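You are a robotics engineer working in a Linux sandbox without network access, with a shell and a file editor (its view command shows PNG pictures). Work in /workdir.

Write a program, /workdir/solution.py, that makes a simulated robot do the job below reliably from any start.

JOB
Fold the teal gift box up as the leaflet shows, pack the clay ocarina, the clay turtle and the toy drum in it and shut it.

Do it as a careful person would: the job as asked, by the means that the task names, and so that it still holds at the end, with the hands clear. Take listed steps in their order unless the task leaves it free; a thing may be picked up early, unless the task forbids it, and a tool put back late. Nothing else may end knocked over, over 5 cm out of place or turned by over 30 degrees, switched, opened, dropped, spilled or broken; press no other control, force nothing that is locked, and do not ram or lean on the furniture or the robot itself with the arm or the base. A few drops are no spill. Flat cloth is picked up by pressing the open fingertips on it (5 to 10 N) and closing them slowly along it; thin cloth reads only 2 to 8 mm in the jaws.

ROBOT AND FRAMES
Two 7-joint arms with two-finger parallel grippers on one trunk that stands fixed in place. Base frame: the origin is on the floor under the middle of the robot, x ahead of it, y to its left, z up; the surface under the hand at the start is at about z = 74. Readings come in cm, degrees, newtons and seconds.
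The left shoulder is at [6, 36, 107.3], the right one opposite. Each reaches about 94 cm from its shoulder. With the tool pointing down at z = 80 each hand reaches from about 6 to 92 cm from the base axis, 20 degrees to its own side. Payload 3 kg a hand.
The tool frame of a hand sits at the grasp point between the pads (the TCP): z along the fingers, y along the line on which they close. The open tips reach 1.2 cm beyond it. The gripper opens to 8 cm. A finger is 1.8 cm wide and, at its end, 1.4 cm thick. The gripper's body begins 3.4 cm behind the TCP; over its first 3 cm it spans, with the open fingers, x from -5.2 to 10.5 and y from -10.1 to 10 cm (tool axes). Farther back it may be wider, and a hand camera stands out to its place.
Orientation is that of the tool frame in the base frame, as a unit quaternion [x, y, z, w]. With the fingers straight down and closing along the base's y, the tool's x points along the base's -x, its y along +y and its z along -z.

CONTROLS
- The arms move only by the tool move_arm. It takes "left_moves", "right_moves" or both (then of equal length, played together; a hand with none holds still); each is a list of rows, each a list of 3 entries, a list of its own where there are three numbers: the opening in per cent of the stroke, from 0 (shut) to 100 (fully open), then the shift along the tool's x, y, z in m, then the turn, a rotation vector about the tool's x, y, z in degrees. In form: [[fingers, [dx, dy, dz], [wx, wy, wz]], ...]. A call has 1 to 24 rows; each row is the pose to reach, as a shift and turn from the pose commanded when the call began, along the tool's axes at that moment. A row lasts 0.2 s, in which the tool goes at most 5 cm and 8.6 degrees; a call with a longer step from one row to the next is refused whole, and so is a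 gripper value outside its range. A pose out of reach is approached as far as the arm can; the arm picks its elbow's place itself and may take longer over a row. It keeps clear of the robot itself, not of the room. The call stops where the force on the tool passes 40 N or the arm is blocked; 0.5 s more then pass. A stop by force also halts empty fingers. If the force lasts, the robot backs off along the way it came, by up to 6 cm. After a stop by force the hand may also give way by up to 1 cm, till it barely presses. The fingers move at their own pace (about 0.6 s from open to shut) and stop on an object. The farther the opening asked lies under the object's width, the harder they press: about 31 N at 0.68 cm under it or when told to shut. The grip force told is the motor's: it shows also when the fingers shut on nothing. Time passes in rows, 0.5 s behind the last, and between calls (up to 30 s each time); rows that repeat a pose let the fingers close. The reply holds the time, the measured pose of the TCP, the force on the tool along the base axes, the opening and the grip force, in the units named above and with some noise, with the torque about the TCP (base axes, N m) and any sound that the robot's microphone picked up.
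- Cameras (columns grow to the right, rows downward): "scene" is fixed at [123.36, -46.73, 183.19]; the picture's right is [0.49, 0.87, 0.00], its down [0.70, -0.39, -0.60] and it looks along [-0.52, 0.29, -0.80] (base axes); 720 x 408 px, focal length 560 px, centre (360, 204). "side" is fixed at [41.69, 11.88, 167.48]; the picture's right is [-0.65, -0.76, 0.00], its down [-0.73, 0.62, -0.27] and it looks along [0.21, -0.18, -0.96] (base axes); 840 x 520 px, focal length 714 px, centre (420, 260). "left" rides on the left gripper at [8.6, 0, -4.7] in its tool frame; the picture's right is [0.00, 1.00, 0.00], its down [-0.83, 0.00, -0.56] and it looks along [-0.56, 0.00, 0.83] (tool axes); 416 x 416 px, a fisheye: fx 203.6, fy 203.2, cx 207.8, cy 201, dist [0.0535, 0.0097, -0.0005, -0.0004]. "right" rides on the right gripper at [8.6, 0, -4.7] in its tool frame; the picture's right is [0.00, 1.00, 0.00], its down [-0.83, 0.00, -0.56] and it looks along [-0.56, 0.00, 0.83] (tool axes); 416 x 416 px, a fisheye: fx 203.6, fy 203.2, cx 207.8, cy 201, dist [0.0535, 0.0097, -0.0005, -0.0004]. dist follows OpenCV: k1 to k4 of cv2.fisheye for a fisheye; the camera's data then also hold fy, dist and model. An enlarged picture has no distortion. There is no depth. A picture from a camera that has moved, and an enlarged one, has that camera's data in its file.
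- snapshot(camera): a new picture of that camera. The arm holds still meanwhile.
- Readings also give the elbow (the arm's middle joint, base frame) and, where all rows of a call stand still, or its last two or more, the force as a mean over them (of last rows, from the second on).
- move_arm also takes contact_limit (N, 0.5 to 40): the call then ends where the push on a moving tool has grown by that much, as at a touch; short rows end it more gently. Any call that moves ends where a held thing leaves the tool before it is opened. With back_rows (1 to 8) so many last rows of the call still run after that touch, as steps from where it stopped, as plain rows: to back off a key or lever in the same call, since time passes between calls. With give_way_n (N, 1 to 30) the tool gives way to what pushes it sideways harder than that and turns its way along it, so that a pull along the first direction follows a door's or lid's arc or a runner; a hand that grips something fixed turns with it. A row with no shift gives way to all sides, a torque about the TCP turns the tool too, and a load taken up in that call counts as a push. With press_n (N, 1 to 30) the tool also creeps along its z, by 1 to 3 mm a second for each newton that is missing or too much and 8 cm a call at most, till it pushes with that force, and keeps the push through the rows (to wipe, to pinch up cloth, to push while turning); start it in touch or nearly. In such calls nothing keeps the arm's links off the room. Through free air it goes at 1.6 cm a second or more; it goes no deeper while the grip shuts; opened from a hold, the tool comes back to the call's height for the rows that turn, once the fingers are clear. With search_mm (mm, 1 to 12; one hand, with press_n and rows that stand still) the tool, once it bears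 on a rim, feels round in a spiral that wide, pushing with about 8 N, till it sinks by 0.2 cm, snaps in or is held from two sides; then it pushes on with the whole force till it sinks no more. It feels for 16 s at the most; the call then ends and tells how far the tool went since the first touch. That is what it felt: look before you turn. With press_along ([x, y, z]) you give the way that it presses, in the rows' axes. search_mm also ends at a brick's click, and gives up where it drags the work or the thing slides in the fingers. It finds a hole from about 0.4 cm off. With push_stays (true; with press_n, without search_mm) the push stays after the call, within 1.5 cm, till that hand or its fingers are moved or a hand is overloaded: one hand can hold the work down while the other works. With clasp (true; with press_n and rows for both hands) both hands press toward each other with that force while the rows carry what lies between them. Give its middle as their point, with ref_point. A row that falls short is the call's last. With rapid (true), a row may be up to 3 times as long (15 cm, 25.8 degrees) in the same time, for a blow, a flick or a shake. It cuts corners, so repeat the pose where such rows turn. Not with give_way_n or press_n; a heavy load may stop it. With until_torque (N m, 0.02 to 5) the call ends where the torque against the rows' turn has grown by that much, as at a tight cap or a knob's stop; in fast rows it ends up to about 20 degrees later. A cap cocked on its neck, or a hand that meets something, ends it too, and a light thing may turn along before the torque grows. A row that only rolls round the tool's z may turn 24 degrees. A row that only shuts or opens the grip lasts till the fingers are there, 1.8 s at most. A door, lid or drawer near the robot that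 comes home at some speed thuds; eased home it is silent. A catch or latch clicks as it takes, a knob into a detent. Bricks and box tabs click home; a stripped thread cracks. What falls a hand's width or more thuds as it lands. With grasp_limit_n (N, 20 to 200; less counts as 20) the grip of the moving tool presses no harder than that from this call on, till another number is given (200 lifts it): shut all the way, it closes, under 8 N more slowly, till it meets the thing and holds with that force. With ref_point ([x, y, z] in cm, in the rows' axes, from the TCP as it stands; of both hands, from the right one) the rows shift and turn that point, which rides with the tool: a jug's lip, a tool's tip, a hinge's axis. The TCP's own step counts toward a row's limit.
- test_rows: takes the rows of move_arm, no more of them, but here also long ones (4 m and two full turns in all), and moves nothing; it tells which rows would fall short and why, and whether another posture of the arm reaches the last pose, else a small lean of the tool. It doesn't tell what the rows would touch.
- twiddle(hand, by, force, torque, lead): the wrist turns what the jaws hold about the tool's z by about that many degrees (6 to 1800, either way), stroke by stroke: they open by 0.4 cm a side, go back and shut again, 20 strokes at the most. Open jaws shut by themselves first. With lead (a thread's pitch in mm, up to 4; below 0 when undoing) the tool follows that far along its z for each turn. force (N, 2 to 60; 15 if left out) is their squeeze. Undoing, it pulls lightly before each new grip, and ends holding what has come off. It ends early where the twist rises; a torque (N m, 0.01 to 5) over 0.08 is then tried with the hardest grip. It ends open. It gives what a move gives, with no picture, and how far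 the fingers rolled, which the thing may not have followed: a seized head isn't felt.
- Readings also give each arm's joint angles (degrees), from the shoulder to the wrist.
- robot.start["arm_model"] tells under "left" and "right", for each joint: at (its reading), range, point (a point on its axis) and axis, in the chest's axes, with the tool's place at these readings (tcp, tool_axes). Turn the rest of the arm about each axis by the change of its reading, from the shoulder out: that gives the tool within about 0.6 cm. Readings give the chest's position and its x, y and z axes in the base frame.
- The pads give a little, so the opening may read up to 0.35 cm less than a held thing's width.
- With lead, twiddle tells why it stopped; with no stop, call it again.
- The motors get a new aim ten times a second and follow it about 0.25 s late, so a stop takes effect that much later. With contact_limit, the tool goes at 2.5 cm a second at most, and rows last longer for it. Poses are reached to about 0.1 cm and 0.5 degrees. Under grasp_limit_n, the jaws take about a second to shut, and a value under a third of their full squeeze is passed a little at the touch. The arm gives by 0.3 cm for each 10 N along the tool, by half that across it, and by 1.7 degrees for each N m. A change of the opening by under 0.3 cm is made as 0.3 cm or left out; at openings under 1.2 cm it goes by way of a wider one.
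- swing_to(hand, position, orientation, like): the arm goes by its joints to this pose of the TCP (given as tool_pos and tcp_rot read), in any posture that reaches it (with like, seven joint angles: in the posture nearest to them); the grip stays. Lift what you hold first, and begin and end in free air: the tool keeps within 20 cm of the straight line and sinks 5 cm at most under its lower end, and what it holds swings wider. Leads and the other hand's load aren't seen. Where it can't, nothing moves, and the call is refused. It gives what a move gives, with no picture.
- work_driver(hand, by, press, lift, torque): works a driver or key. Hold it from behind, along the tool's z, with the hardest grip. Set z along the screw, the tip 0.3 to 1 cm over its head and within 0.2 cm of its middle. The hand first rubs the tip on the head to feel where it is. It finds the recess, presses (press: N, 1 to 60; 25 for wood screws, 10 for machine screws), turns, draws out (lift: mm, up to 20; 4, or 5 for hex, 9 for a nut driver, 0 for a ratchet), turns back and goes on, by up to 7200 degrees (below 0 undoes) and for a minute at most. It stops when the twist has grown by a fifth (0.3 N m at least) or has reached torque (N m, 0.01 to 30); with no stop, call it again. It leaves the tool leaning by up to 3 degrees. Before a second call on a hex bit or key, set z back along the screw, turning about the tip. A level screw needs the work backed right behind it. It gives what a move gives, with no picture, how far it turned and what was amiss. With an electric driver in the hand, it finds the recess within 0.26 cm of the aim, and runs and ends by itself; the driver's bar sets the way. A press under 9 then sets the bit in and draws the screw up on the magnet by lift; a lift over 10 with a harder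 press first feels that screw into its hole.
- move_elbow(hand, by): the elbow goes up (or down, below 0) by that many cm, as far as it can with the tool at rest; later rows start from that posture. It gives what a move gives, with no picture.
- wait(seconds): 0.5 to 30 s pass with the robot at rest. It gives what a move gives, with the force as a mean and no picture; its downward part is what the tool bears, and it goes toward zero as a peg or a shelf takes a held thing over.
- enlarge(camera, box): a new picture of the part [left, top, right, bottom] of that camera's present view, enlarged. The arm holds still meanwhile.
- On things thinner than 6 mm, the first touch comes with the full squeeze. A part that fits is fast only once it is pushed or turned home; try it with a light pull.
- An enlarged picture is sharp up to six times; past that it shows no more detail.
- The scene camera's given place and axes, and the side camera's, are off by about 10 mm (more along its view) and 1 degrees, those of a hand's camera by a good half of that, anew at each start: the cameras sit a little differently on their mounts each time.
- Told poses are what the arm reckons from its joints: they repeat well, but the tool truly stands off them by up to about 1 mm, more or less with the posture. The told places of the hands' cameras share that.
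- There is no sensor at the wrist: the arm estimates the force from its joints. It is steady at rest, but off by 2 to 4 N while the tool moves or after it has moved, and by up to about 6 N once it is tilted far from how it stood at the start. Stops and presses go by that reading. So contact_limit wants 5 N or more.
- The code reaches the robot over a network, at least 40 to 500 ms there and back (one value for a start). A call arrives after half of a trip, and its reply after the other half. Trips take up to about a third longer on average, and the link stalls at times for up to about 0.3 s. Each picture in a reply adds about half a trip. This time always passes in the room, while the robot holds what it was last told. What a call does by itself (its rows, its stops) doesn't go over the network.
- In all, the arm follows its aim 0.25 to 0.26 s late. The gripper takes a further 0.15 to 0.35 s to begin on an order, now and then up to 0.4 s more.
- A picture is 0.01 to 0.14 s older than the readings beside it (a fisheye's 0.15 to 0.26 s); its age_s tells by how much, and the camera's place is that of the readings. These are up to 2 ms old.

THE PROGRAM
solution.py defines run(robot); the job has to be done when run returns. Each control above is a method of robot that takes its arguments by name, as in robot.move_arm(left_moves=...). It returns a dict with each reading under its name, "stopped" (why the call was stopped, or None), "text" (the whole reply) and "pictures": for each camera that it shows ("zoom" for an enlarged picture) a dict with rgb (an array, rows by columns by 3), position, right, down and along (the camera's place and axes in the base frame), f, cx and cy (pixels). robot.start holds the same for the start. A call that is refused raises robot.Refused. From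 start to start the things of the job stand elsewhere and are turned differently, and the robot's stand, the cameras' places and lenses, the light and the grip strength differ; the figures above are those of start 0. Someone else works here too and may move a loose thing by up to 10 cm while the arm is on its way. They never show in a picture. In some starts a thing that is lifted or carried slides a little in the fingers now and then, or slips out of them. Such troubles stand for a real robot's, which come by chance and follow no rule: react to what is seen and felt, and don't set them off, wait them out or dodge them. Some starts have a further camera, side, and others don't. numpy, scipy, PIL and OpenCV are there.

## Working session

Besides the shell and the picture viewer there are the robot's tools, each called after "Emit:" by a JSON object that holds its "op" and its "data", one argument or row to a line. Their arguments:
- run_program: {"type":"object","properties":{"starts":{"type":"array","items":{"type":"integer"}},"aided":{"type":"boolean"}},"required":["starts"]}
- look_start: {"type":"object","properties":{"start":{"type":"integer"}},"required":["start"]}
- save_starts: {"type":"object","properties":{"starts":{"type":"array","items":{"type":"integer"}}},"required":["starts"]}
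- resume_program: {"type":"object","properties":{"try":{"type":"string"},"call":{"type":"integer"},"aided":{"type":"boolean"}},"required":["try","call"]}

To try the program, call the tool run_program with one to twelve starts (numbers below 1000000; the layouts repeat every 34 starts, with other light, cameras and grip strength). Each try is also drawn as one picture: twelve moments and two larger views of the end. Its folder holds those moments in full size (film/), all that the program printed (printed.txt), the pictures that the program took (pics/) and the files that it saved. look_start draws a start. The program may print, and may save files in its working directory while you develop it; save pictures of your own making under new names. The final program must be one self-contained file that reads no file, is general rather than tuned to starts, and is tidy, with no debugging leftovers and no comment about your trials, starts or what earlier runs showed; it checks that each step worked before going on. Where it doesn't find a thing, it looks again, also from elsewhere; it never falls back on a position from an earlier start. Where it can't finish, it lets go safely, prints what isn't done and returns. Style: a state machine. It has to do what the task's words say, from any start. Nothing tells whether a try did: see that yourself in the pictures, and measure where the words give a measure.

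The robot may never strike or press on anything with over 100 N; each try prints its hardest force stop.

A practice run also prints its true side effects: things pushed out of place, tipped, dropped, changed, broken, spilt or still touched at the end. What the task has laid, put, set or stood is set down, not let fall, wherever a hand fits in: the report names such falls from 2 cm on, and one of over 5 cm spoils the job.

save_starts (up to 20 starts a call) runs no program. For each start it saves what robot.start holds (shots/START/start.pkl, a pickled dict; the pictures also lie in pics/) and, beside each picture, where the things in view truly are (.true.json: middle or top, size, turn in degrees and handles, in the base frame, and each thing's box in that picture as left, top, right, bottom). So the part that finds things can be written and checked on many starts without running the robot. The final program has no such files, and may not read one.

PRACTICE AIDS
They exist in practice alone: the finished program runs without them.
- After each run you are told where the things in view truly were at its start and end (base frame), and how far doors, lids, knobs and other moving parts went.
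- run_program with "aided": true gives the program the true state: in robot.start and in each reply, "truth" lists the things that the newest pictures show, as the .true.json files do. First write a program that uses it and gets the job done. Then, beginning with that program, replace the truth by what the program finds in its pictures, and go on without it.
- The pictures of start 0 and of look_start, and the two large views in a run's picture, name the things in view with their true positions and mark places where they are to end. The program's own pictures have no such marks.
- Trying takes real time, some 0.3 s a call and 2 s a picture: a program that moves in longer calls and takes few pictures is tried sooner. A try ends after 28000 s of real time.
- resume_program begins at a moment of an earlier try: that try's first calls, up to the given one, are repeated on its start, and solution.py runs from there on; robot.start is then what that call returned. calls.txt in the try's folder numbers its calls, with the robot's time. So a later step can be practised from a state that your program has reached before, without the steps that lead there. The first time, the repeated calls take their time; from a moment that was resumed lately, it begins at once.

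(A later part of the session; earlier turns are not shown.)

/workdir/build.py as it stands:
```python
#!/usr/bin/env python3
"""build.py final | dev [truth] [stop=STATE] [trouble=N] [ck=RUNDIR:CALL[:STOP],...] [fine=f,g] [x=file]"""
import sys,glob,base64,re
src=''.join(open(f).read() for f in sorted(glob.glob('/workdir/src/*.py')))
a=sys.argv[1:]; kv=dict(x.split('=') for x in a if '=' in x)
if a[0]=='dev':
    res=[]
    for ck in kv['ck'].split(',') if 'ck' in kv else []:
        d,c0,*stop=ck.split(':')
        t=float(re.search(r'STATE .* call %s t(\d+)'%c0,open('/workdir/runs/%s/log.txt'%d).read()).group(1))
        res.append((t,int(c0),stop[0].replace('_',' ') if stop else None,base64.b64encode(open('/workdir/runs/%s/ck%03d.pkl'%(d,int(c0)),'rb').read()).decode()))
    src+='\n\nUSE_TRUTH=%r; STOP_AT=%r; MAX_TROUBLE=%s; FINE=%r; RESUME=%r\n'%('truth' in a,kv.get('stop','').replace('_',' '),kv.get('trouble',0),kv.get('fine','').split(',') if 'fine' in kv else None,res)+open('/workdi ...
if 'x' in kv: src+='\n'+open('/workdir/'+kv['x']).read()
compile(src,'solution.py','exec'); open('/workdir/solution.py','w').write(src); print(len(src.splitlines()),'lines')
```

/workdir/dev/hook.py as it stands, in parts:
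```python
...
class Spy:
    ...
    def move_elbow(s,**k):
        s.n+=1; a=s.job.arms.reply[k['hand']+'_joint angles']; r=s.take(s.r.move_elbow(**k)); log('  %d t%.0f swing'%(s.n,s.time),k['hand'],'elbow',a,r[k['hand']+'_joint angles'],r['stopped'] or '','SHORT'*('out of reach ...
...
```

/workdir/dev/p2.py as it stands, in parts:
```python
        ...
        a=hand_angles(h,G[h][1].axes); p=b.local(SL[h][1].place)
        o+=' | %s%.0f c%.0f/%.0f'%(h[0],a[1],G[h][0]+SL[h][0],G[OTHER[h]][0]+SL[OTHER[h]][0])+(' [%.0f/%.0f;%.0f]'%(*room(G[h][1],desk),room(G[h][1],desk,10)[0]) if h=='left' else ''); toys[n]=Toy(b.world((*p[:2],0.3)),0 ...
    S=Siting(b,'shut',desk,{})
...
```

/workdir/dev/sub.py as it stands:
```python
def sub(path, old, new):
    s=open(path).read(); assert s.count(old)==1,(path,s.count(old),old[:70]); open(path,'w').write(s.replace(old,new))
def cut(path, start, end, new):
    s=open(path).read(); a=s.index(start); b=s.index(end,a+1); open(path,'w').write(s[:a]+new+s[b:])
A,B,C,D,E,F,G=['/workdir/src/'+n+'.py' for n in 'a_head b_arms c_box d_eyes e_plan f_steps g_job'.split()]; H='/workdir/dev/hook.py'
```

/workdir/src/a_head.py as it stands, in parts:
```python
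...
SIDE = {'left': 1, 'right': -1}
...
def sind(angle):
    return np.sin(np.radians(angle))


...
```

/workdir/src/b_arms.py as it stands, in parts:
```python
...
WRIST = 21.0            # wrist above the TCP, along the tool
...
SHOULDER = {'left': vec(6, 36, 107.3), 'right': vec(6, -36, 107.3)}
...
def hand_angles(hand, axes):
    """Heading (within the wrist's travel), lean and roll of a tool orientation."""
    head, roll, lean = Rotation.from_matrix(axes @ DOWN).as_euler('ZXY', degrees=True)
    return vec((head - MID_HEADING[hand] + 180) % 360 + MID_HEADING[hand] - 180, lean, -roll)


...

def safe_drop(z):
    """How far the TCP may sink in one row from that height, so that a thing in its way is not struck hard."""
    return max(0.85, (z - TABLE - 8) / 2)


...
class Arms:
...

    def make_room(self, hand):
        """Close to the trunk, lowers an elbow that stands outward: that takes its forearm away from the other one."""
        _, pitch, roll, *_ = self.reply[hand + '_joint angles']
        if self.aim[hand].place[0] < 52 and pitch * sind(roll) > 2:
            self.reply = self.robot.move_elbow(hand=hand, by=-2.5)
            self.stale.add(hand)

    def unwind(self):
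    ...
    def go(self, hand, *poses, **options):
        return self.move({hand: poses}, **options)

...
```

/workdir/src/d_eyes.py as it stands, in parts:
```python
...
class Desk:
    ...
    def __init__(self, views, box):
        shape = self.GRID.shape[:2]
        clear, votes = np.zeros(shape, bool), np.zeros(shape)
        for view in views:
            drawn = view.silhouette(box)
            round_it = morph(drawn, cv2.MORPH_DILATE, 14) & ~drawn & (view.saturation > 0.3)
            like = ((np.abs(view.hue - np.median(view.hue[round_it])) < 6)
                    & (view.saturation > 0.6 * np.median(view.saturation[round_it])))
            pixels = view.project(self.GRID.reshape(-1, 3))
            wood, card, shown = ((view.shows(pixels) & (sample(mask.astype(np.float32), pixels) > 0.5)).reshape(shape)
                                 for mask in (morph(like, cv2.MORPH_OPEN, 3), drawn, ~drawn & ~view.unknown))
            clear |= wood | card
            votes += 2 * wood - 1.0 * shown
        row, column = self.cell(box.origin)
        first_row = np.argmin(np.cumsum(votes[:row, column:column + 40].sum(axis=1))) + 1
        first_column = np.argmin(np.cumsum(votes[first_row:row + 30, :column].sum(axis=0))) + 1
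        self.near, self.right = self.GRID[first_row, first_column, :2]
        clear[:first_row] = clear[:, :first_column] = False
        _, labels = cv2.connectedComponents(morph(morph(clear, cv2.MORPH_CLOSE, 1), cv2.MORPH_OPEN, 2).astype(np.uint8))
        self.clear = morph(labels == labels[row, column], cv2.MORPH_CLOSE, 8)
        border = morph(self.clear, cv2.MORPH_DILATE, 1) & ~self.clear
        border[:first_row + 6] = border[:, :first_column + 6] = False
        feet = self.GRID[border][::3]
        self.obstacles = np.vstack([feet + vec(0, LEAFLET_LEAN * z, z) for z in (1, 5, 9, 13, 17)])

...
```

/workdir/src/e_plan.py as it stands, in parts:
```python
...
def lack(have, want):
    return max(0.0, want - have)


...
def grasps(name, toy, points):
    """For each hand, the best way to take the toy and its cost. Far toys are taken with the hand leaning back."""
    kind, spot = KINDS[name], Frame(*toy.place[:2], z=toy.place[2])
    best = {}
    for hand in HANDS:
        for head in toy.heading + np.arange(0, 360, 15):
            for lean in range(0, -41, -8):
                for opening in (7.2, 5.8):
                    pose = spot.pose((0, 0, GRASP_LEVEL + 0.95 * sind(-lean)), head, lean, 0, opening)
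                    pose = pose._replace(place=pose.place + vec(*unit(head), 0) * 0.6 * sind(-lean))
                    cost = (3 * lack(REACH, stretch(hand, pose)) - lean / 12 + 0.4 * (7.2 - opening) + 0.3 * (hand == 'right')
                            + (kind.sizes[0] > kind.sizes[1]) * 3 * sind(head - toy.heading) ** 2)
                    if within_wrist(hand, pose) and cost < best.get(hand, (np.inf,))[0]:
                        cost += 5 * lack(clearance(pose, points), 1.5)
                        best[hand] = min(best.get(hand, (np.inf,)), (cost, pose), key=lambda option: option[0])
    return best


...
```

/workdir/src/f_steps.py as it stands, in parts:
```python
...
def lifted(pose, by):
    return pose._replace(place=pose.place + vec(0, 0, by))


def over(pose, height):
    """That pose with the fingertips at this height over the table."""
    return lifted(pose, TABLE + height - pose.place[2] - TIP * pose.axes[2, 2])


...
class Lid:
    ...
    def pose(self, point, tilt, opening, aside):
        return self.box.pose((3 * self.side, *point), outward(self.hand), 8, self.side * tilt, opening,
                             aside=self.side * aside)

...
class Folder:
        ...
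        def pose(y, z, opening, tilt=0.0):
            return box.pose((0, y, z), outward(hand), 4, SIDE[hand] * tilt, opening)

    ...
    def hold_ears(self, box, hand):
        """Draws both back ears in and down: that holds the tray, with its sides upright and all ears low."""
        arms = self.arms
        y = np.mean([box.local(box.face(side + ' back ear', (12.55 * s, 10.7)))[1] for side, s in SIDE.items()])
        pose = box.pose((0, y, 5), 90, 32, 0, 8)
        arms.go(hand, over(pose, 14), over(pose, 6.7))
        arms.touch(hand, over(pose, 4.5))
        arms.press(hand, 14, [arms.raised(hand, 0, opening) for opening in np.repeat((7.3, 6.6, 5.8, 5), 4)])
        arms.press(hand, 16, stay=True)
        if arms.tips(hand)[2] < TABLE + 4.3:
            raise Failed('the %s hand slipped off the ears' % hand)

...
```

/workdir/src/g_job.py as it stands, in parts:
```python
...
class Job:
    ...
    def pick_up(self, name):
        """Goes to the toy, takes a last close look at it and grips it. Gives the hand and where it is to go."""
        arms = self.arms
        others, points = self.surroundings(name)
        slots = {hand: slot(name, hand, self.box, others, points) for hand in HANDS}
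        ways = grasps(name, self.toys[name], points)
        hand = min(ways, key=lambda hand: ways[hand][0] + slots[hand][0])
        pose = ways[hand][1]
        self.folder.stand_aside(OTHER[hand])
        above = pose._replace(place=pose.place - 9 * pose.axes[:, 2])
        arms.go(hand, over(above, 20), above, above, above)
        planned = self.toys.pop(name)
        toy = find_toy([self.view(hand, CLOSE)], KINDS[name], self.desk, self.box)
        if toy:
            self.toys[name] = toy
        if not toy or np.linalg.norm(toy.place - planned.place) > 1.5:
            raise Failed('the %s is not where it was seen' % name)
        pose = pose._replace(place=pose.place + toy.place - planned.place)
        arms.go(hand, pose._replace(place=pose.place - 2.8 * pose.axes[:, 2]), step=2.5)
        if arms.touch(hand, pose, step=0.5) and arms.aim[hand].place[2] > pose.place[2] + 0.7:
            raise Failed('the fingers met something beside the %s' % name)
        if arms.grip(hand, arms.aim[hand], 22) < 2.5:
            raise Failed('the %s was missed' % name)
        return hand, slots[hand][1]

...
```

```bash
cd /workdir; PYTHONPATH=dev python3 - <<'E'
from sub import *
sub(B,'''def safe_drop(z):''','''def twist(hand, pose):
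    """How far the last joint stands from the middle of its travel in that pose, with the elbow up."""
    x, y, _ = pose.place - WRIST * pose.axes[:, 2] - SHOULDER[hand]
    return abs(hand_angles(hand, pose.axes)[0] - np.degrees(np.arctan2(y, x)) - 180 + 45 * SIDE[hand])


def safe_drop(z):''')
sub(B,'''    def make_room(self, hand):''','''    def move_elbow(self, hand, by):
        self.reply = self.robot.move_elbow(hand=hand, by=by)
        self.stale.add(hand)

    def make_room(self, hand):''')
sub(B,'''            self.reply = self.robot.move_elbow(hand=hand, by=-2.5)
            self.stale.add(hand)
''','''            self.move_elbow(hand, -2.5)
''')
sub(E,'''                            + (kind.sizes[0] > kind.sizes[1]) * 3 * sind(head - toy.heading) ** 2)
''','''                            + (kind.sizes[0] > kind.sizes[1]) * 3 * sind(head - toy.heading) ** 2
                            + 0.3 * lack(148, twist(hand, pose)))
''')
sub(D,'for z in (1, 5, 9, 13, 17)])','for z in range(1, 26, 4)])')
sub(G,'''        arms.go(hand, over(above, 20), above, above, above)
''','''        arms.go(hand, over(above, 20), lifted(above, 3))
        if hand == 'left':      # its forearm has to pass over the leaflet
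            arms.move_elbow(hand, 12)
        arms.go(hand, above, above, above)
''')
sub(F,"pose = box.pose((0, y, 5), 90, 32, 0, 8)","pose = box.pose((0, y - 0.3, 5), 90, 32, 0, 8)")
E
./build.py final; cd dev; sed -i 's/desk=NS(near=d\[.near.\],right=d\[.right.\],obstacles=d\[.obstacles.\])/ft=d["obstacles"][d["obstacles"][:,2]==75]; desk=NS(near=d["near"],right=d["right"],obstacles=np.vstack([ft+vec(0,0.5*k,k) for k in range(0,25,4)]))/' p2.py; sed -i 's/room(G\[h\]\[1\],desk,10)/room(G[h][1],desk,15)/' p2.py; python3 p2.py | cut -c1-140
```

```text
1646 lines
0 t 12/17 l 11/10 | l-16 c4/8 [9/10;14] | r0 c2/2 | r0 c0/1 | s 14/12
1 t 10/16 l 9/22 | l-8 c1/2 [9/10;14] | l-8 c2/4 [10/19;15] | r0 c1/2 | s 14/11
2 t 16/19 l 14/23 | l0 c2/2 [13/19;20] | l-16 c2/8 [13/18;18] | l0 c0/1 [13/26;18] | s 18/16
3 t 18/20 l 13/23 | l-8 c1/10 [10/18;14] | l-24 c2/3 [14/22;20] | r0 c0/1 | s 18/16
4 t 8/16 l 10/23 | l-40 c7/10 [6/8;11] | l-8 c1/1 [9/17;14] | l-8 c1/2 [10/24;15] | s 12/13
5 t 9/16 l 11/21 | l-24 c3/3 [11/12;17] | l0 c0/1 [9/26;13] | r0 c0/1 | s 13/12
6 t 16/21 l 14/17 | l-16 c2/13 [13/16;19] | l0 c1/4 [14/16;21] | l0 c0/1 [11/21;17] | s 20/17
7 t 17/19 l 14/24 | l0 c0/6 [13/13;19] | l0 c0/2 [12/21;17] | r-40 c5/5 | s 17/16
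8 t 12/18 l 13/25 | l0 c0/4 [10/16;15] | r-8 c1/2 | l0 c0/1 [11/30;15] | s 15/14
9 t 10/16 l 9/22 | l0 c0/2 [10/13;15] | l-8 c2/3 [11/23;17] | l-16 c1/2 [12/26;16] | s 14/11
10 t 10/15 l 9/22 | l-8 c4/5 [8/8;13] | l-8 c1/3 [9/19;15] | l-8 c1/1 [11/21;16] | s 13/11
11 t 14/23 l 19/32 | l-24 c2/4 [9/17;15] | l-16 c7/9 [6/24;10] | l0 c5/8 [15/34;17] | s 13/19
12 t 13/16 l 12/22 | l0 c1/6 [9/12;14] | l0 c1/1 [11/26;14] | l0 c0/0 [12/22;17] | s 16/13
13 t 13/15 l 16/20 | l-32 c3/3 [11/9;18] | l0 c0/0 [12/21;18] | r0 c0/1 | s 16/13
14 t 9/16 l 12/25 | r-24 c3/5 | l-8 c2/4 [8/14;13] | r-16 c2/7 | s 11/15
15 t 15/17 l 13/12 | r0 c0/1 | l0 c0/0 [9/23;13] | r0 c0/3 | s 15/12
16 t 11/10 l 10/19 | r0 c8/8 | l-8 c1/2 [9/18;14] | r0 c0/7 | s 11/12
17 t 13/18 l 12/24 | l-24 c2/4 [9/10;15] | l0 c2/5 [10/20;16] | l-8 c1/4 [9/10;14] | s 16/14
18 t 15/17 l 10/23 | l0 c1/4 [10/17;16] | l0 c0/5 [10/10;16] | l-8 c1/1 [11/25;15] | s 16/13
19 t 9/16 l 9/22 | l0 c1/2 [9/9;14] | l-24 c4/4 [10/22;16] | r-8 c1/2 | s 13/11
20 t 14/16 l 11/24 | l-24 c7/33 [5/6;9] | l-8 c1/4 [11/17;17] | l-8 c1/2 [11/25;16] | s 15/13
21 t 16/21 l 17/26 | l0 c0/6 [12/15;18] | l-8 c1/4 [13/21;18] | l0 c0/3 [15/28;20] | s 17/18
22 t 9/15 l 12/20 | l-24 c2/5 [3/8;8] | l0 c1/1 [9/20;15] | l0 c0/0 [12/24;16] | s 13/11
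23 t 13/16 l 17/20 | l-16 c2/3 [10/8;16] | r0 c1/1 | r0 c0/6 | s 16/13
24 t 19/22 l 17/18 | l-8 c1/3 [13/21;18] | l-8 c2/6 [13/18;18] | l0 c0/0 [11/25;14] | s 21/20
25 t 16/19 l 13/15 | l-16 c1/4 [10/9;17] | l0 c0/1 [10/18;16] | l0 c0/0 [12/26;17] | s 17/14
26 t 14/18 l 13/25 | l-32 c5/28 [5/7;10] | l-24 c2/3 [13/18;20] | r-8 c1/2 | s 16/14
27 t 10/18 l 9/8 | r0 c0/2 | l0 c1/1 [8/22;12] | r0 c0/2 | s 12/13
28 t 12/17 l 12/22 | l0 c0/5 [10/16;16] | r0 c2/2 | l0 c0/0 [11/26;14] | s 16/13
29 t 12/18 l 13/26 | l-16 c4/5 [8/11;13] | l-16 c1/5 [11/18;16] | r-16 c2/4 | s 14/14
30 t 10/16 l 10/23 | r0 c2/4 | r-16 c2/2 | l-8 c1/2 [11/24;16] | s 13/12
31 t 12/15 l 10/22 | r-24 c3/3 | l-16 c1/3 [8/9;13] | l0 c0/0 [9/15;14] | s 14/12
32 t 13/15 l 10/23 | l-16 c3/4 [11/23;17] | l-16 c2/6 [9/10;14] | r-8 c1/2 | s 15/12
33 t 8/20 l 13/26 | l-16 c9/12 [4/13;8] | r0 c2/4 | l-8 c1/2 [9/23;14] | s 12/16
```

```bash
cd /workdir; PYTHONPATH=dev python3 - <<'E'
from sub import *
sub(D,'for z in range(1, 26, 4)])','for z in (1, 5, 9, 13, 17)])')
E
grep "STATE inner wall" runs/075_start{42,52,64}/log.txt; ./build.py dev trouble=2 ck=075_start42:138:tabs,075_start52:140:tabs,075_start64:159:tabs,075_start44:303:shut
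```

```text
runs/075_start42/log.txt:STATE inner wall call 138 t287
runs/075_start42/log.txt:STATE inner wall call 149 t310
runs/075_start42/log.txt:STATE inner wall call 169 t357
runs/075_start52/log.txt:STATE inner wall call 140 t322
runs/075_start52/log.txt:STATE inner wall call 151 t346
runs/075_start52/log.txt:STATE inner wall call 171 t396
runs/075_start64/log.txt:STATE inner wall call 159 t357
runs/075_start64/log.txt:STATE inner wall call 170 t381
runs/075_start64/log.txt:STATE inner wall call 192 t434
1777 lines
```

Emit:
{"op": "resume_program", "data": {
  "try": "075_start42",
  "call": 138,
  "aided": true
}}

```text
start 42: the program ran to its end; ended at 335 s after 20 calls; force stops 0; side effects: none; picture: runs/076_start42/film.png
truly, at the start (base frame, cm): teal gift box middle [62.2, -10.6, 74.1], turned 80.0 degrees; clay ocarina middle [73.4, 9.6, 75.1], turned -92.0 degrees; teal gift box inside top [62.0, -10.5, 74.3], turned 80.0 degrees; clay turtle middle [58.0, 13.9, 75.1], turned -79.0 degrees; toy drum middle [44.3, 12.0, 75.1], turned 73.0 degrees; leaflet middle [66.1, 29.1, 87.3], turned 2.0 degrees; teal gift box left back ear middle [50.9, -19.0, 74.1], turned to 0.0 degrees (shut 90.0, open 0.0); teal gift box back wall middle [52.6, -8.9, 74.1], turned to -0.0 degrees (shut 90.0, open 0.0); teal gift box left lid wing middle [41.7, -16.3, 74.1], turned to 0.0 degrees (shut 90.0, open 0.0); teal gift box right lid wing middle [44.8, 1.7, 74.1], turned to 0.0 degrees (shut 90.0, open 0.0); teal gift box left side middle [60.5, -20.6, 74.1], turned to -0.0 degrees (shut 90.0, open 0.0); teal gift box lid middle [43.5, -7.4, 74.1], turned to 0.0 degrees (shut 90.0, open 0.0); teal gift box right back ear middle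 [54.4, 1.1, 74.1], turned to 0.0 degrees (shut 90.0, open 0.0); teal gift box lid flap middle [34.9, -5.9, 74.1], turned to 0.0 degrees (shut 90.0, open 0.0); teal gift box left front ear middle [70.1, -22.3, 74.1], turned to -0.0 degrees (shut 90.0, open 0.0); teal gift box right side middle [63.9, -0.5, 74.1], turned to -0.0 degrees (shut 90.0, open 0.0)
truly, at the end (base frame, cm): teal gift box middle [57.3, -11.1, 74.2], turned 88.0 degrees; clay ocarina middle [73.4, 9.6, 75.1], turned -92.0 degrees; teal gift box inside top [57.2, -11.0, 74.3], turned 88.0 degrees; clay turtle middle [58.0, 13.9, 75.1], turned -79.0 degrees; toy drum middle [44.3, 12.0, 75.1], turned 73.0 degrees; teal gift box right back ear middle [50.1, -6.0, 76.6], turned to 78.0 degrees (shut 90.0, open 0.0); teal gift box left back ear middle [50.1, -15.6, 76.7], turned to 86.6 degrees (shut 90.0, open 0.0); teal gift box right side middle [57.6, -3.5, 76.7], turned to 91.3 degrees (shut 90.0, open 0.0); teal gift box right lid wing middle [38.5, -1.2, 74.2], turned to 0.1 degrees (shut 90.0, open 0.0); teal gift box left side middle [57.0, -18.7, 76.7], turned to 89.8 degrees (shut 90.0, open 0.0); teal gift box left lid wing middle [37.7, -19.4, 74.2], turned to 0.0 degrees (shut 90.0, open 0.0); teal gift box back wall middle [47.6, -10.7, 74.2], turned to -0.0 degrees (shut 90.0, open 0.0); teal gift box lid middle [38.4, -10.3, 74.1], turned to 0.0 degrees (shut 90.0, open 0.0); teal gift box wall top middle [64.2, -11.3, 79.3], turned to 86.4 degrees (shut 90.0, open 0.0); teal gift box right front ear middle [64.3, -6.7, 76.6], turned to 89.6 degrees (shut 90.0, open 0.0); teal gift box left front ear middle [64.0, -16.1, 76.7], turned to 89.6 degrees (shut 90.0, open 0.0)
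truly, parts that move: teal gift box left back ear turns from 90 (shut) to 0 (open) degrees: 0 at the start, -46.8 to 165.6 on the way, 86.6 at the end; teal gift box back wall turns from 90 (shut) to 0 (open) degrees: -0 at the start, -0.5 to 2.2 on the way, -0 at the end; teal gift box left lid wing turns from 90 (shut) to 0 (open) degrees: 0 at the start, 0 to 0 on the way, 0 at the end; teal gift box right lid wing turns from 90 (shut) to 0 (open) degrees: 0 at the start, 0 to 0.1 on the way, 0.1 at the end; teal gift box left side turns from 90 (shut) to 0 (open) degrees: -0 at the start, -0 to 152.4 on the way, 89.8 at the end; teal gift box lid turns from 90 (shut) to 0 (open) degrees: 0 at the start, -0.1 to 0 on the way, 0 at the end; teal gift box right back ear turns from 90 (shut) to 0 (open) degrees: 0 at the start, -41.9 to 162.3 on the way, 78 at the end; teal gift box lid flap turns from 90 (shut) to 0 (open) degrees: 0 at the start, 0 to 0 on the way, 0 at the end
The box is folded, packed and shut.
```

Emit:
{"op": "resume_program", "data": {
  "try": "075_start52",
  "call": 140,
  "aided": true
}}

```text
start 52: the program ran to its end; ended at 372 s after 20 calls; force stops 0; side effects: none; picture: runs/077_start52/film.png
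truly, at the start (base frame, cm): teal gift box middle [63.7, -0.5, 74.1], turned 85.0 degrees; clay ocarina middle [70.7, 16.2, 75.1], turned -9.0 degrees; teal gift box inside top [63.5, -0.4, 74.3], turned 85.0 degrees; clay turtle middle [79.4, 15.3, 75.1], turned 151.0 degrees; toy drum middle [49.4, 17.5, 75.1], turned 8.0 degrees; leaflet middle [50.4, 34.3, 87.3], turned 4.0 degrees; teal gift box right lid wing middle [45.4, 10.4, 74.1], turned to 0.0 degrees (shut 90.0, open 0.0); teal gift box right back ear middle [55.0, 10.6, 74.1], turned to 0.0 degrees (shut 90.0, open 0.0); teal gift box left side middle [62.7, -10.6, 74.1], turned to -0.0 degrees (shut 90.0, open 0.0); teal gift box left front ear middle [72.4, -11.5, 74.1], turned to -0.0 degrees (shut 90.0, open 0.0); teal gift box left back ear middle [53.1, -9.7, 74.1], turned to 0.0 degrees (shut 90.0, open 0.0); teal gift box right side middle [64.7, 9.7, 74.1], turned to -0.0 degrees (shut 90.0, open 0.0); teal gift box lid middle [44.8, 1.3, 74.1], turned to 0.0 degrees (shut 90.0, open 0.0); teal gift box lid flap middle [36.2, 2.1, 74.1], turned to 0.0 degrees (shut 90.0, open 0.0); teal gift box front wall middle [73.4, -1.4, 74.1], turned to -0.0 degrees (shut 90.0, open 0.0); teal gift box back wall middle [54.0, 0.5, 74.1], turned to -0.0 degrees (shut 90.0, open 0.0)
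truly, at the end (base frame, cm): teal gift box middle [56.6, -10.6, 74.1], turned 86.0 degrees; clay ocarina middle [70.7, 16.2, 75.1], turned -9.0 degrees; teal gift box inside top [56.4, -10.6, 74.3], turned 86.0 degrees; clay turtle middle [79.4, 15.3, 75.1], turned 151.0 degrees; toy drum middle [49.4, 17.5, 75.1], turned 8.0 degrees; teal gift box right back ear middle [49.8, -5.4, 76.6], turned to 83.5 degrees (shut 90.0, open 0.0); teal gift box left back ear middle [49.3, -14.9, 76.6], turned to 86.1 degrees (shut 90.0, open 0.0); teal gift box right side middle [57.1, -3.1, 76.7], turned to 91.7 degrees (shut 90.0, open 0.0); teal gift box left side middle [56.1, -18.2, 76.7], turned to 91.5 degrees (shut 90.0, open 0.0); teal gift box right lid wing middle [38.0, -0.2, 74.2], turned to 0.1 degrees (shut 90.0, open 0.0); teal gift box left lid wing middle [36.8, -18.4, 74.2], turned to 0.0 degrees (shut 90.0, open 0.0); teal gift box back wall middle [46.9, -10.0, 74.1], turned to 0.0 degrees (shut 90.0, open 0.0); teal gift box lid middle [37.7, -9.3, 74.1], turned to -0.0 degrees (shut 90.0, open 0.0); teal gift box wall top middle [63.4, -11.1, 79.4], turned to 69.7 degrees (shut 90.0, open 0.0); teal gift box right front ear middle [63.7, -6.4, 76.6], turned to 89.6 degrees (shut 90.0, open 0.0); teal gift box left front ear middle [63.1, -15.7, 76.6], turned to 89.6 degrees (shut 90.0, open 0.0)
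truly, parts that move: teal gift box right lid wing turns from 90 (shut) to 0 (open) degrees: 0 at the start, 0 to 0.1 on the way, 0.1 at the end; teal gift box right back ear turns from 90 (shut) to 0 (open) degrees: 0 at the start, -40.3 to 160.9 on the way, 83.5 at the end; teal gift box left side turns from 90 (shut) to 0 (open) degrees: -0 at the start, -0 to 152.2 on the way, 91.5 at the end; teal gift box left front ear turns from 90 (shut) to 0 (open) degrees: -0 at the start, -46.4 to 159.8 on the way, 89.6 at the end; teal gift box left back ear turns from 90 (shut) to 0 (open) degrees: 0 at the start, -46.3 to 163.4 on the way, 86.1 at the end; teal gift box right side turns from 90 (shut) to 0 (open) degrees: -0 at the start, -0 to 150.6 on the way, 91.7 at the end; teal gift box lid turns from 90 (shut) to 0 (open) degrees: 0 at the start, -0.1 to 0.1 on the way, -0 at the end; teal gift box lid flap turns from 90 (shut) to 0 (open) degrees: 0 at the start, 0 to 0 on the way, 0 at the end
The box is folded, packed and shut.
```

Emit:
{"op": "resume_program", "data": {
  "try": "075_start44",
  "call": 303,
  "aided": true
}}

```text
start 44: the program ran to its end; ended at 726 s after 54 calls; force stops 0; side effects: none; picture: runs/078_start44/film.png
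truly, at the start (base frame, cm): teal gift box middle [70.1, -15.7, 74.1], turned 73.0 degrees; clay ocarina middle [77.9, 4.3, 75.1], turned 116.0 degrees; teal gift box inside top [69.9, -15.7, 74.3], turned 73.0 degrees; clay turtle middle [65.3, 6.4, 75.1], turned 52.0 degrees; toy drum middle [57.5, 5.8, 75.1], turned -80.0 degrees; leaflet middle [59.5, 23.5, 87.3], turned -2.0 degrees; teal gift box left lid wing middle [49.0, -18.7, 74.1], turned to 0.0 degrees (shut 90.0, open 0.0); teal gift box right lid wing middle [54.4, -1.3, 74.1], turned to 0.0 degrees (shut 90.0, open 0.0); teal gift box left back ear middle [57.8, -22.6, 74.1], turned to 0.0 degrees (shut 90.0, open 0.0); teal gift box lid middle [52.0, -10.1, 74.1], turned to 0.0 degrees (shut 90.0, open 0.0); teal gift box lid flap middle [43.7, -7.5, 74.1], turned to 0.0 degrees (shut 90.0, open 0.0); teal gift box back wall middle [60.8, -12.8, 74.1], turned to -0.0 degrees (shut 90.0, open 0.0); teal gift box right back ear middle [63.9, -3.1, 74.1], turned to 0.0 degrees (shut 90.0, open 0.0); teal gift box left side middle [67.0, -25.5, 74.1], turned to -0.0 degrees (shut 90.0, open 0.0); teal gift box left front ear middle [76.3, -28.4, 74.1], turned to -0.0 degrees (shut 90.0, open 0.0); teal gift box right side middle [73.1, -6.0, 74.1], turned to -0.0 degrees (shut 90.0, open 0.0)
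truly, at the end (base frame, cm): teal gift box middle [61.0, -9.6, 74.1], turned 88.0 degrees; clay ocarina middle [59.4, -12.4, 75.4], turned -152.0 degrees; teal gift box inside top [60.9, -9.6, 74.3], turned 88.0 degrees; clay turtle middle [59.8, -6.0, 75.4], turned 82.0 degrees; toy drum middle [64.1, -9.2, 75.4], turned 13.0 degrees; teal gift box left lid wing middle [43.5, -16.2, 81.0], turned to 93.7 degrees (shut 90.0, open 0.0); teal gift box right lid wing middle [43.9, -2.1, 81.0], turned to 94.2 degrees (shut 90.0, open 0.0); leaflet middle [59.5, 23.5, 87.3], turned -2.0 degrees; teal gift box left back ear middle [53.9, -14.2, 76.6], turned to 87.1 degrees (shut 90.0, open 0.0); teal gift box right back ear middle [54.1, -4.7, 76.7], turned to 85.2 degrees (shut 90.0, open 0.0); teal gift box left side middle [60.8, -17.2, 76.7], turned to 91.4 degrees (shut 90.0, open 0.0); teal gift box right side middle [61.3, -2.0, 76.7], turned to 90.5 degrees (shut 90.0, open 0.0); teal gift box lid flap middle [36.6, -8.9, 83.9], turned to 48.1 degrees (shut 90.0, open 0.0); teal gift box lid middle [43.2, -9.1, 79.1], turned to -0.6 degrees (shut 90.0, open 0.0); teal gift box back wall middle [51.6, -9.4, 75.2], turned to 25.2 degrees (shut 90.0, open 0.0); teal gift box wall top middle [67.9, -9.8, 79.3], turned to 82.5 degrees (shut 90.0, open 0.0)
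truly, parts that move: teal gift box left lid wing turns from 90 (shut) to 0 (open) degrees: 0 at the start, 0 to 171.6 on the way, 93.7 at the end; teal gift box right lid wing turns from 90 (shut) to 0 (open) degrees: 0 at the start, 0 to 172 on the way, 94.2 at the end; teal gift box left back ear turns from 90 (shut) to 0 (open) degrees: 0 at the start, -43.9 to 167 on the way, 87.1 at the end; teal gift box lid turns from 90 (shut) to 0 (open) degrees: 0 at the start, -0.8 to 12.5 on the way, -0.6 at the end; teal gift box lid flap turns from 90 (shut) to 0 (open) degrees: 0 at the start, 0 to 98.7 on the way, 48.1 at the end; teal gift box back wall turns from 90 (shut) to 0 (open) degrees: -0 at the start, -0.7 to 89 on the way, 25.2 at the end; teal gift box right back ear turns from 90 (shut) to 0 (open) degrees: 0 at the start, -45 to 164.4 on the way, 85.2 at the end; teal gift box left side turns from 90 (shut) to 0 (open) degrees: -0 at the start, -0 to 151.5 on the way, 91.4 at the end
The box is folded, packed and shut.
```

```bash
cd /workdir; for r in 076_start42 077_start52; do cut -c1-150 runs/$r/log.txt | grep -v -E "views_from|rise/|resync|^FULL|TOYS"; done; grep -E "swing|##|LOOK|leant" runs/078_start44/log.txt | cut -c1-170
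```

```text
STATE inner wall call 138 t288
  139 t290 tuck_front/send  R(-3.02 -18.11 14.29|-1 -1 1|4.6) wt=37 fw=40
  140 t295 hold_ears/send  L(0.05 6.90 6.69|1 -2 1|8.0) 
  141 t296 touch/send*  L(-0.03 6.87 6.13|-0 -2 2|8.0) 
  142 t302 press/send  L(-0.11 6.89 4.53|2 -1 14|5.0) box 1.6 -0.3 t0 rbe=96 ls=88 rs=92 rfe=88
  143 t303 press/send  L(-0.13 6.88 4.53|2 -2 16|5.0) box 1.6 -0.3 t0 
  144 t304 tuck_front/send  R(-3.00 -17.98 7.30|-0 -1 -0|4.6) box 1.6 -0.3 t0 
  145 t310 tuck_front/send  R(-3.00 -6.60 5.92|0 -4 4|4.6) box 1.5 -0.3 t0 lfe=90 iw=13 wt=72 fw=90
  146 t314 tuck_front/send  R(-2.95 -6.34 1.34|1 0 3|4.3) box 1.5 -0.3 t0 iw=50 wt=98
  147 t316 seat_tabs/send  R(-3.01 -6.85 1.31|0 -4 1|2.2) box 1.5 -0.6 t1 rbe=89 iw=74 wt=89
  148 t319 grip/send  R(-3.01 -6.78 1.21|-1 -3 -1|0.9) box 1.6 -0.0 t0 rbe=112 ls=92 iw=106 wt=75
  149 t321 seat_tabs/send  R(-2.98 -6.77 1.19|0 -3 -0|1.0) box 1.8 -0.1 t0 lbe=82 rbe=114
  150 t322 touch/send*  R(-2.96 -6.84 1.13|-0 -3 1|1.0) box 1.8 -0.1 t0 
  151 t324 press/send  R(-2.95 -6.91 0.87|-2 4 20|1.0) box 1.8 -0.1 t0 rbe=110 iw=98 wt=82 heard: click, click
  152 t326 press/send  R(-2.98 -6.96 0.79|-1 1 17|2.0) box 1.8 -0.2 t0 iw=93 wt=86
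  153 t329 tuck_front/send  R(-3.06 -12.34 11.30|-1 -1 -0|4.6) box 1.9 -0.7 t0 rbe=90
  154 t330 tuck_front/send  L(0.03 6.92 5.35|-0 -1 1|5.0) box 1.9 -0.7 t0 rbe=87
LOOK 158 (57.3 -11.0 87.8) mis 0.030 cpu 0.3 err -0.09 -0.05 -0.2 ls=92/91 rs=90/90 fw=90/90 wt=75/86 iw=90/93
STATE inner wall call 158 t334
## The box is folded, packed and shut.
END t334 lbe=78 rbe=87 ls=91 rs=90 lw=0 rw=0 lfe=90 rfe=90 bw=-0 l=0 iw=93 wt=86 fw=90
STATE inner wall call 140 t323
  141 t325 tuck_front/send  R(-3.03 -17.99 14.20|-0 -0 1|4.6) wt=36 fw=40
  142 t330 hold_ears/send  L(-0.01 6.93 6.69|0 1 0|8.0) 
  143 t331 touch/send*  L(-0.04 6.88 6.18|1 1 1|8.0) 
  144 t336 press/send  L(0.01 6.86 4.60|2 2 13|4.9) box 1.1 -0.3 t0 rbe=96 rs=91 ls=92 lfe=88
  145 t338 press/send  L(0.02 6.84 4.56|2 2 16|4.9) box 1.1 -0.3 t0 
  146 t340 tuck_front/send  R(-3.05 -17.94 7.22|-0 -0 0|4.6) box 1.1 -0.3 t0 
  147 t345 tuck_front/send  R(-3.07 -6.60 5.90|-1 -3 2|4.6) box 1.1 -0.3 t0 iw=15 wt=71 fw=90
  148 t349 tuck_front/send  R(-3.06 -6.39 1.22|0 2 3|4.3) box 1.1 -0.3 t0 iw=51 wt=98
  149 t352 seat_tabs/send  R(-3.11 -6.76 1.23|0 -1 3|2.2) box 1.0 -0.5 t1 lbe=80 rbe=93 iw=73 wt=90
  150 t354 grip/send  R(-3.22 -7.02 1.22|0 -6 1|0.9) box 0.9 -0.2 t0 lbe=84 rbe=99 iw=110 wt=70
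  151 t356 seat_tabs/send  R(-3.20 -7.02 1.15|-1 -6 1|0.9) box 0.9 -0.2 t0 
  152 t357 touch/send*  R(-3.20 -7.01 1.15|0 -4 1|0.9) box 0.9 -0.1 t0 
  153 t359 press/send  R(-3.18 -7.00 0.97|-4 2 21|0.9) box 0.9 -0.1 t0 
  154 t361 press/send  R(-3.18 -7.03 0.98|-3 -1 16|2.0) box 0.9 -0.1 t0 
  155 t365 tuck_front/send  R(-2.88 -12.26 11.25|0 0 -0|4.6) box 0.9 -0.1 t0 
  156 t366 tuck_front/send  L(0.06 6.88 6.76|1 -0 -2|5.0) box 1.0 -0.2 t0 rbe=86
LOOK 160 (56.7 -10.7 86.3) mis 0.035 cpu 0.2 err 0.05 0.08 0.3 ls=94/92 rs=92/92 fw=91/90 wt=80/70 iw=12/108
STATE inner wall call 160 t371
## The box is folded, packed and shut.
END t371 lbe=84 rbe=86 rs=92 ls=92 rw=0 lw=0 lfe=90 rfe=90 bw=0 iw=108 l=-0 wt=70 fw=90
  306 t645 swing left elbow [11.2, 51.1, 19.4, 74.0, -23.3, 50.7, -145.6] [20.1, 49.4, 6.7, 74.5, -10.5, 49.0, -151.7]  SHORT
  319 t670 swing left [41.5, 3.5, -8.5, 120.5, 0.8, 55.7, -59.0] [28.9, 3.8, 4.2, 119.7, -0.2, 56.7, -58.3] 
  320 t671 swing right [11.3, -10.3, 2.8, 136.2, 0.8, 54.1, -74.5] [-5.0, -10.7, 18.8, 136.0, 4.4, 54.3, -77.3] 
LOOK 322 (61.2 -9.6 88.4) mis 0.037 cpu 0.1 err 0.04 0.19 0.4 bw=24/25 l=1/-1 f=49/48 lw=98/94 rw=95/94
  325 t677 swing left elbow [26.5, 32.9, 3.6, 101.6, -14.1, 46.1, -82.3] [26.5, 32.9, 3.6, 101.6, -14.1, 46.1, -82.3]  SHORT
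LOOK 339 (61.2 -9.6 88.3) mis 0.041 cpu 0.1 err 0.04 0.23 0.3 bw=23/25 l=2/-1 f=47/48 lw=97/94 rw=95/94
  342 t702 swing left elbow [30.9, 25.9, 2.2, 112.3, -11.5, 46.0, -54.8] [30.9, 25.9, 2.3, 112.4, -11.5, 45.9, -54.7]  SHORT
  355 t726 swing left [32.2, 3.6, 0.8, 120.1, 0.0, 56.0, -58.6] [18.2, 4.0, 15.1, 119.6, -1.2, 56.7, -57.7] 
LOOK 357 (61.2 -9.6 88.4) mis 0.039 cpu 0.1 err 0.03 0.21 0.4 bw=24/25 l=2/-1 f=47/48 lw=97/94 rw=95/94
## The box is folded, packed and shut.
```

```bash
cd /workdir; for r in runs/065_* runs/068_* runs/075_*; do echo -n "$r: "; grep -c "reseat_tabs" $r/log.txt | tr '\n' ' '; grep -E "heard: click" $r/log.txt | cut -c1-140 | head -2; done; grep -h "grip/send" runs/075_*/log.txt runs/068_*/log.txt | grep -E "iw=" | cut -c1-130
```

```text
runs/065_start38: 0   181 t440 press/send  R(-2.98 -7.17 0.88|-4 2 16|2.0) box -0.5 -0.3 t0 wt=83 iw=96 heard: click, click
runs/065_start40: 0   168 t399 press/send  L(2.91 -7.05 0.87|2 -5 15|2.1) box -0.3 -0.5 t0 iw=97 wt=82 heard: click, click
runs/065_start50: 0   157 t342 press/send  R(-3.01 -6.95 0.84|-0 4 19|1.0) box 1.1 -0.1 t0 wt=80 iw=100 heard: click, click
runs/065_start57: 3   168 t385 press/send  R(-2.97 -7.02 0.82|-3 6 20|0.9) wt=83 iw=98 heard: click, click
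runs/065_start61: 0   162 t406 press/send  L(2.95 -6.92 0.84|5 -2 16|2.0) box 1.1 -0.4 t0 wt=85 iw=94 heard: click, click
runs/065_start63: 3   167 t356 press/send  R(-2.87 -7.12 0.88|-1 5 16|0.9) wt=82 iw=99 heard: click, click
runs/065_start67: 3   164 t359 press/send  R(-2.99 -6.94 0.85|-1 3 16|2.0) box -0.2 -0.1 t1 wt=84 iw=95 heard: click, click
runs/065_start68: 3   210 t461 press/send  L(2.89 -6.79 0.82|5 -3 20|0.9) wt=81 iw=100 heard: click, click
runs/068_start69: 3   167 t382 press/send  R(-2.97 -6.91 0.88|-3 7 19|0.9) box -0.3 -0.0 t0 wt=82 iw=99 heard: click, click
runs/068_start71: 0   159 t335 press/send  R(-3.07 -7.05 0.85|-3 2 15|2.0) box 0.7 -0.3 t0 wt=84 iw=95 heard: click, click
runs/068_start73: 3   164 t378 press/send  R(-2.96 -6.94 0.82|-0 7 20|0.9) wt=82 iw=99 heard: click, click
runs/068_start75: 0   155 t335 press/send  R(-2.98 -6.99 0.89|-3 3 19|0.9) box 1.7 -0.2 t0 wt=80 iw=100 heard: click, click
runs/068_start77: 3   202 t452 press/send  R(-3.02 -6.90 0.93|0 7 19|0.9) wt=81 iw=100 heard: click, click
runs/068_start79: 0   151 t367 press/send  R(-3.02 -6.88 0.84|-4 3 18|2.0) box 0.7 -0.1 t0 wt=83 iw=96 heard: click, click
runs/068_start81: 0   168 t417 press/send  R(-3.05 -6.96 0.92|-3 5 20|1.0) box 1.0 0.0 t0 wt=82 iw=98 heard: click, click
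runs/068_start83: 3   176 t434 press/send  L(2.88 -6.68 0.81|2 -6 19|0.9) box -0.5 0.2 t0 wt=81 iw=99 heard: click, click
runs/075_start42: 3   176 t373 press/send  R(-3.00 -7.08 0.86|-2 4 20|1.0) box -0.1 -0.3 t0 wt=82 iw=98 heard: click, click
runs/075_start44: 0   176 t367 press/send  R(-3.21 -7.06 0.83|-2 5 16|2.0) box 1.0 -0.2 t0 wt=82 iw=97 heard: click, click
runs/075_start46: 3   169 t388 press/send  R(-3.01 -6.85 0.86|-2 9 22|0.9) wt=81 iw=100 heard: click, click
runs/075_start48: 3   178 t442 press/send  R(-3.06 -7.09 0.81|-1 8 21|0.9) box -0.2 -0.3 t0 wt=85 iw=96 heard: click, click
runs/075_start51: 3   190 t400 press/send  R(-2.97 -6.93 0.86|-3 4 21|1.0) wt=81 iw=100 heard: click, click
runs/075_start52: 3   178 t415 press/send  R(-3.07 -6.86 0.84|-2 5 20|0.9) wt=82 iw=99 heard: click, click
runs/075_start59: 3   172 t370 press/send  L(2.85 -6.68 0.90|3 -2 19|0.9) wt=80 iw=100 heard: click, click
runs/075_start64: 3   199 t451 press/send  R(-2.98 -6.99 0.85|-4 5 21|0.9) wt=81 iw=99 heard: click, click
  131 t272 grip/send  R(0.01 -12.52 2.40|1 1 -0|0.3) wt=74 iw=10
  159 t341 grip/send  R(-3.28 -6.95 1.30|-3 -6 0|0.9) box 0.2 -0.1 t1 rbe=94 lbe=85 wt=70 iw=110
  155 t314 grip/send  R(-0.05 -12.47 2.26|-2 4 2|0.3) wt=72 iw=14
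  172 t360 grip/send  R(-3.19 -7.08 1.19|-1 -4 1|0.9) box 1.0 -0.2 t0 rbe=96 lbe=83 wt=70 iw=110
  135 t307 grip/send  R(0.12 -12.37 2.29|1 3 2|0.3) wt=72 iw=13
  152 t354 grip/send  R(-3.18 -6.94 1.22|-2 -3 -0|0.9) box 0.8 -0.1 t0 rbe=99 lbe=85 wt=70 iw=110
  139 t343 grip/send  R(0.00 -12.46 2.38|-0 -2 0|0.3) wt=75 iw=10
  145 t302 grip/send  R(-0.02 -12.51 2.41|0 1 1|0.3) wt=73 iw=12
  173 t369 grip/send  R(-3.24 -6.97 1.37|-1 -4 1|0.9) box -0.4 -0.2 t1 rbe=88 lbe=83 wt=71 iw=110
  133 t306 grip/send  R(0.09 -12.48 2.33|-1 2 1|0.3) box 0.1 -0.0 t1 wt=70 iw=12
  161 t378 grip/send  R(-3.23 -7.03 1.18|-5 -2 -1|0.9) lbe=81 rbe=90 wt=70 iw=110
  127 t270 grip/send  L(0.03 -12.34 2.49|-2 5 -3|0.3) box 0.1 0.0 t2 wt=69 iw=13
  155 t339 grip/send  L(2.92 -7.15 1.18|-1 -4 3|0.9) box -0.3 -0.3 t0 rbe=85 lbe=74 wt=70 iw=110
  152 t342 grip/send  R(0.04 -12.51 2.28|1 1 -1|0.3) wt=70 iw=14
  180 t413 grip/send  R(-2.97 -6.86 1.36|-0 -4 1|1.9) box 0.2 -0.4 t1 wt=81 iw=85
  133 t303 grip/send  R(0.04 -12.48 2.29|-1 4 1|0.3) wt=72 iw=13
  150 t349 grip/send  R(-3.20 -7.07 1.22|1 -6 -0|0.9) box 0.3 -0.3 t1 rbe=89 wt=70 iw=110 lbe=83
  137 t281 grip/send  R(0.02 -12.38 2.23|0 0 0|0.3) box 0.0 0.0 t1 wt=69 iw=14
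  155 t328 grip/send  R(-3.15 -7.07 1.27|-0 -6 -1|0.9) box 0.7 -0.3 t0 rbe=91 wt=71 lbe=81 iw=110
  130 t294 grip/send  R(0.12 -12.65 3.48|-2 6 23|0.3) iw=22
  147 t344 grip/send  R(-3.14 -7.08 1.28|-2 -7 3|0.9) box 0.8 -0.3 t0 rbe=97 wt=70 iw=110 lbe=81
  135 t284 grip/send  R(0.12 -12.39 2.35|1 3 -0|0.3) wt=71 iw=14
  152 t331 grip/send  R(-3.03 -6.97 1.33|1 -4 1|0.9) box 1.7 -0.2 t0 rbe=94 wt=73 iw=107
  157 t346 grip/send  R(-0.05 -12.52 2.45|1 2 1|0.3) wt=74 iw=10
  185 t418 grip/send  R(-3.27 -7.01 1.33|-3 -6 1|0.9) box -0.2 -0.1 t1 rbe=93 wt=70 iw=110 lbe=85
  199 t447 grip/send  R(-3.06 -6.81 1.29|1 1 1|0.9) wt=74 iw=106
  130 t312 grip/send  R(-0.04 -12.49 2.32|0 -2 1|0.3) wt=75 iw=11
  147 t360 grip/send  R(-3.02 -6.89 1.18|-1 -6 -1|0.9) box 0.7 -0.1 t0 rbe=99 wt=73 iw=107
  146 t355 grip/send  R(0.08 -12.48 2.32|-0 2 0|0.3) wt=72 iw=13
  163 t406 grip/send  R(-3.06 -7.06 1.29|1 -5 1|1.7) box 1.0 -0.5 t1 wt=76 iw=94
  142 t344 grip/send  L(0.04 -12.35 2.38|1 1 1|0.3) box -0.3 0.1 t0 wt=69 iw=14
  159 t397 grip/send  L(3.02 -6.94 1.30|1 -6 3|0.9) box 0.5 -0.1 t0 rbe=98 wt=70 lbe=82 iw=110
```

```bash
cd /workdir; ./build.py dev trouble=6; cat ov.sh
```

```text
1777 lines
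#!/bin/bash
# ov.sh RUNPREFIX : short overview of each start
for r in /workdir/runs/$1_*; do echo "== $(basename $r): $(grep -E '^STATE' $r/log.txt | awk '{n=$2; if($3!="call") n=$2 substr($3,1,1); printf "%s%s ", substr(n,1,2) substr(n,length(n),1), ":" $(NF-1)}')"; grep -E '^##|Traceback|Error' $r/log.txt | cut -c1-150; grep END $r/log.txt; done
```

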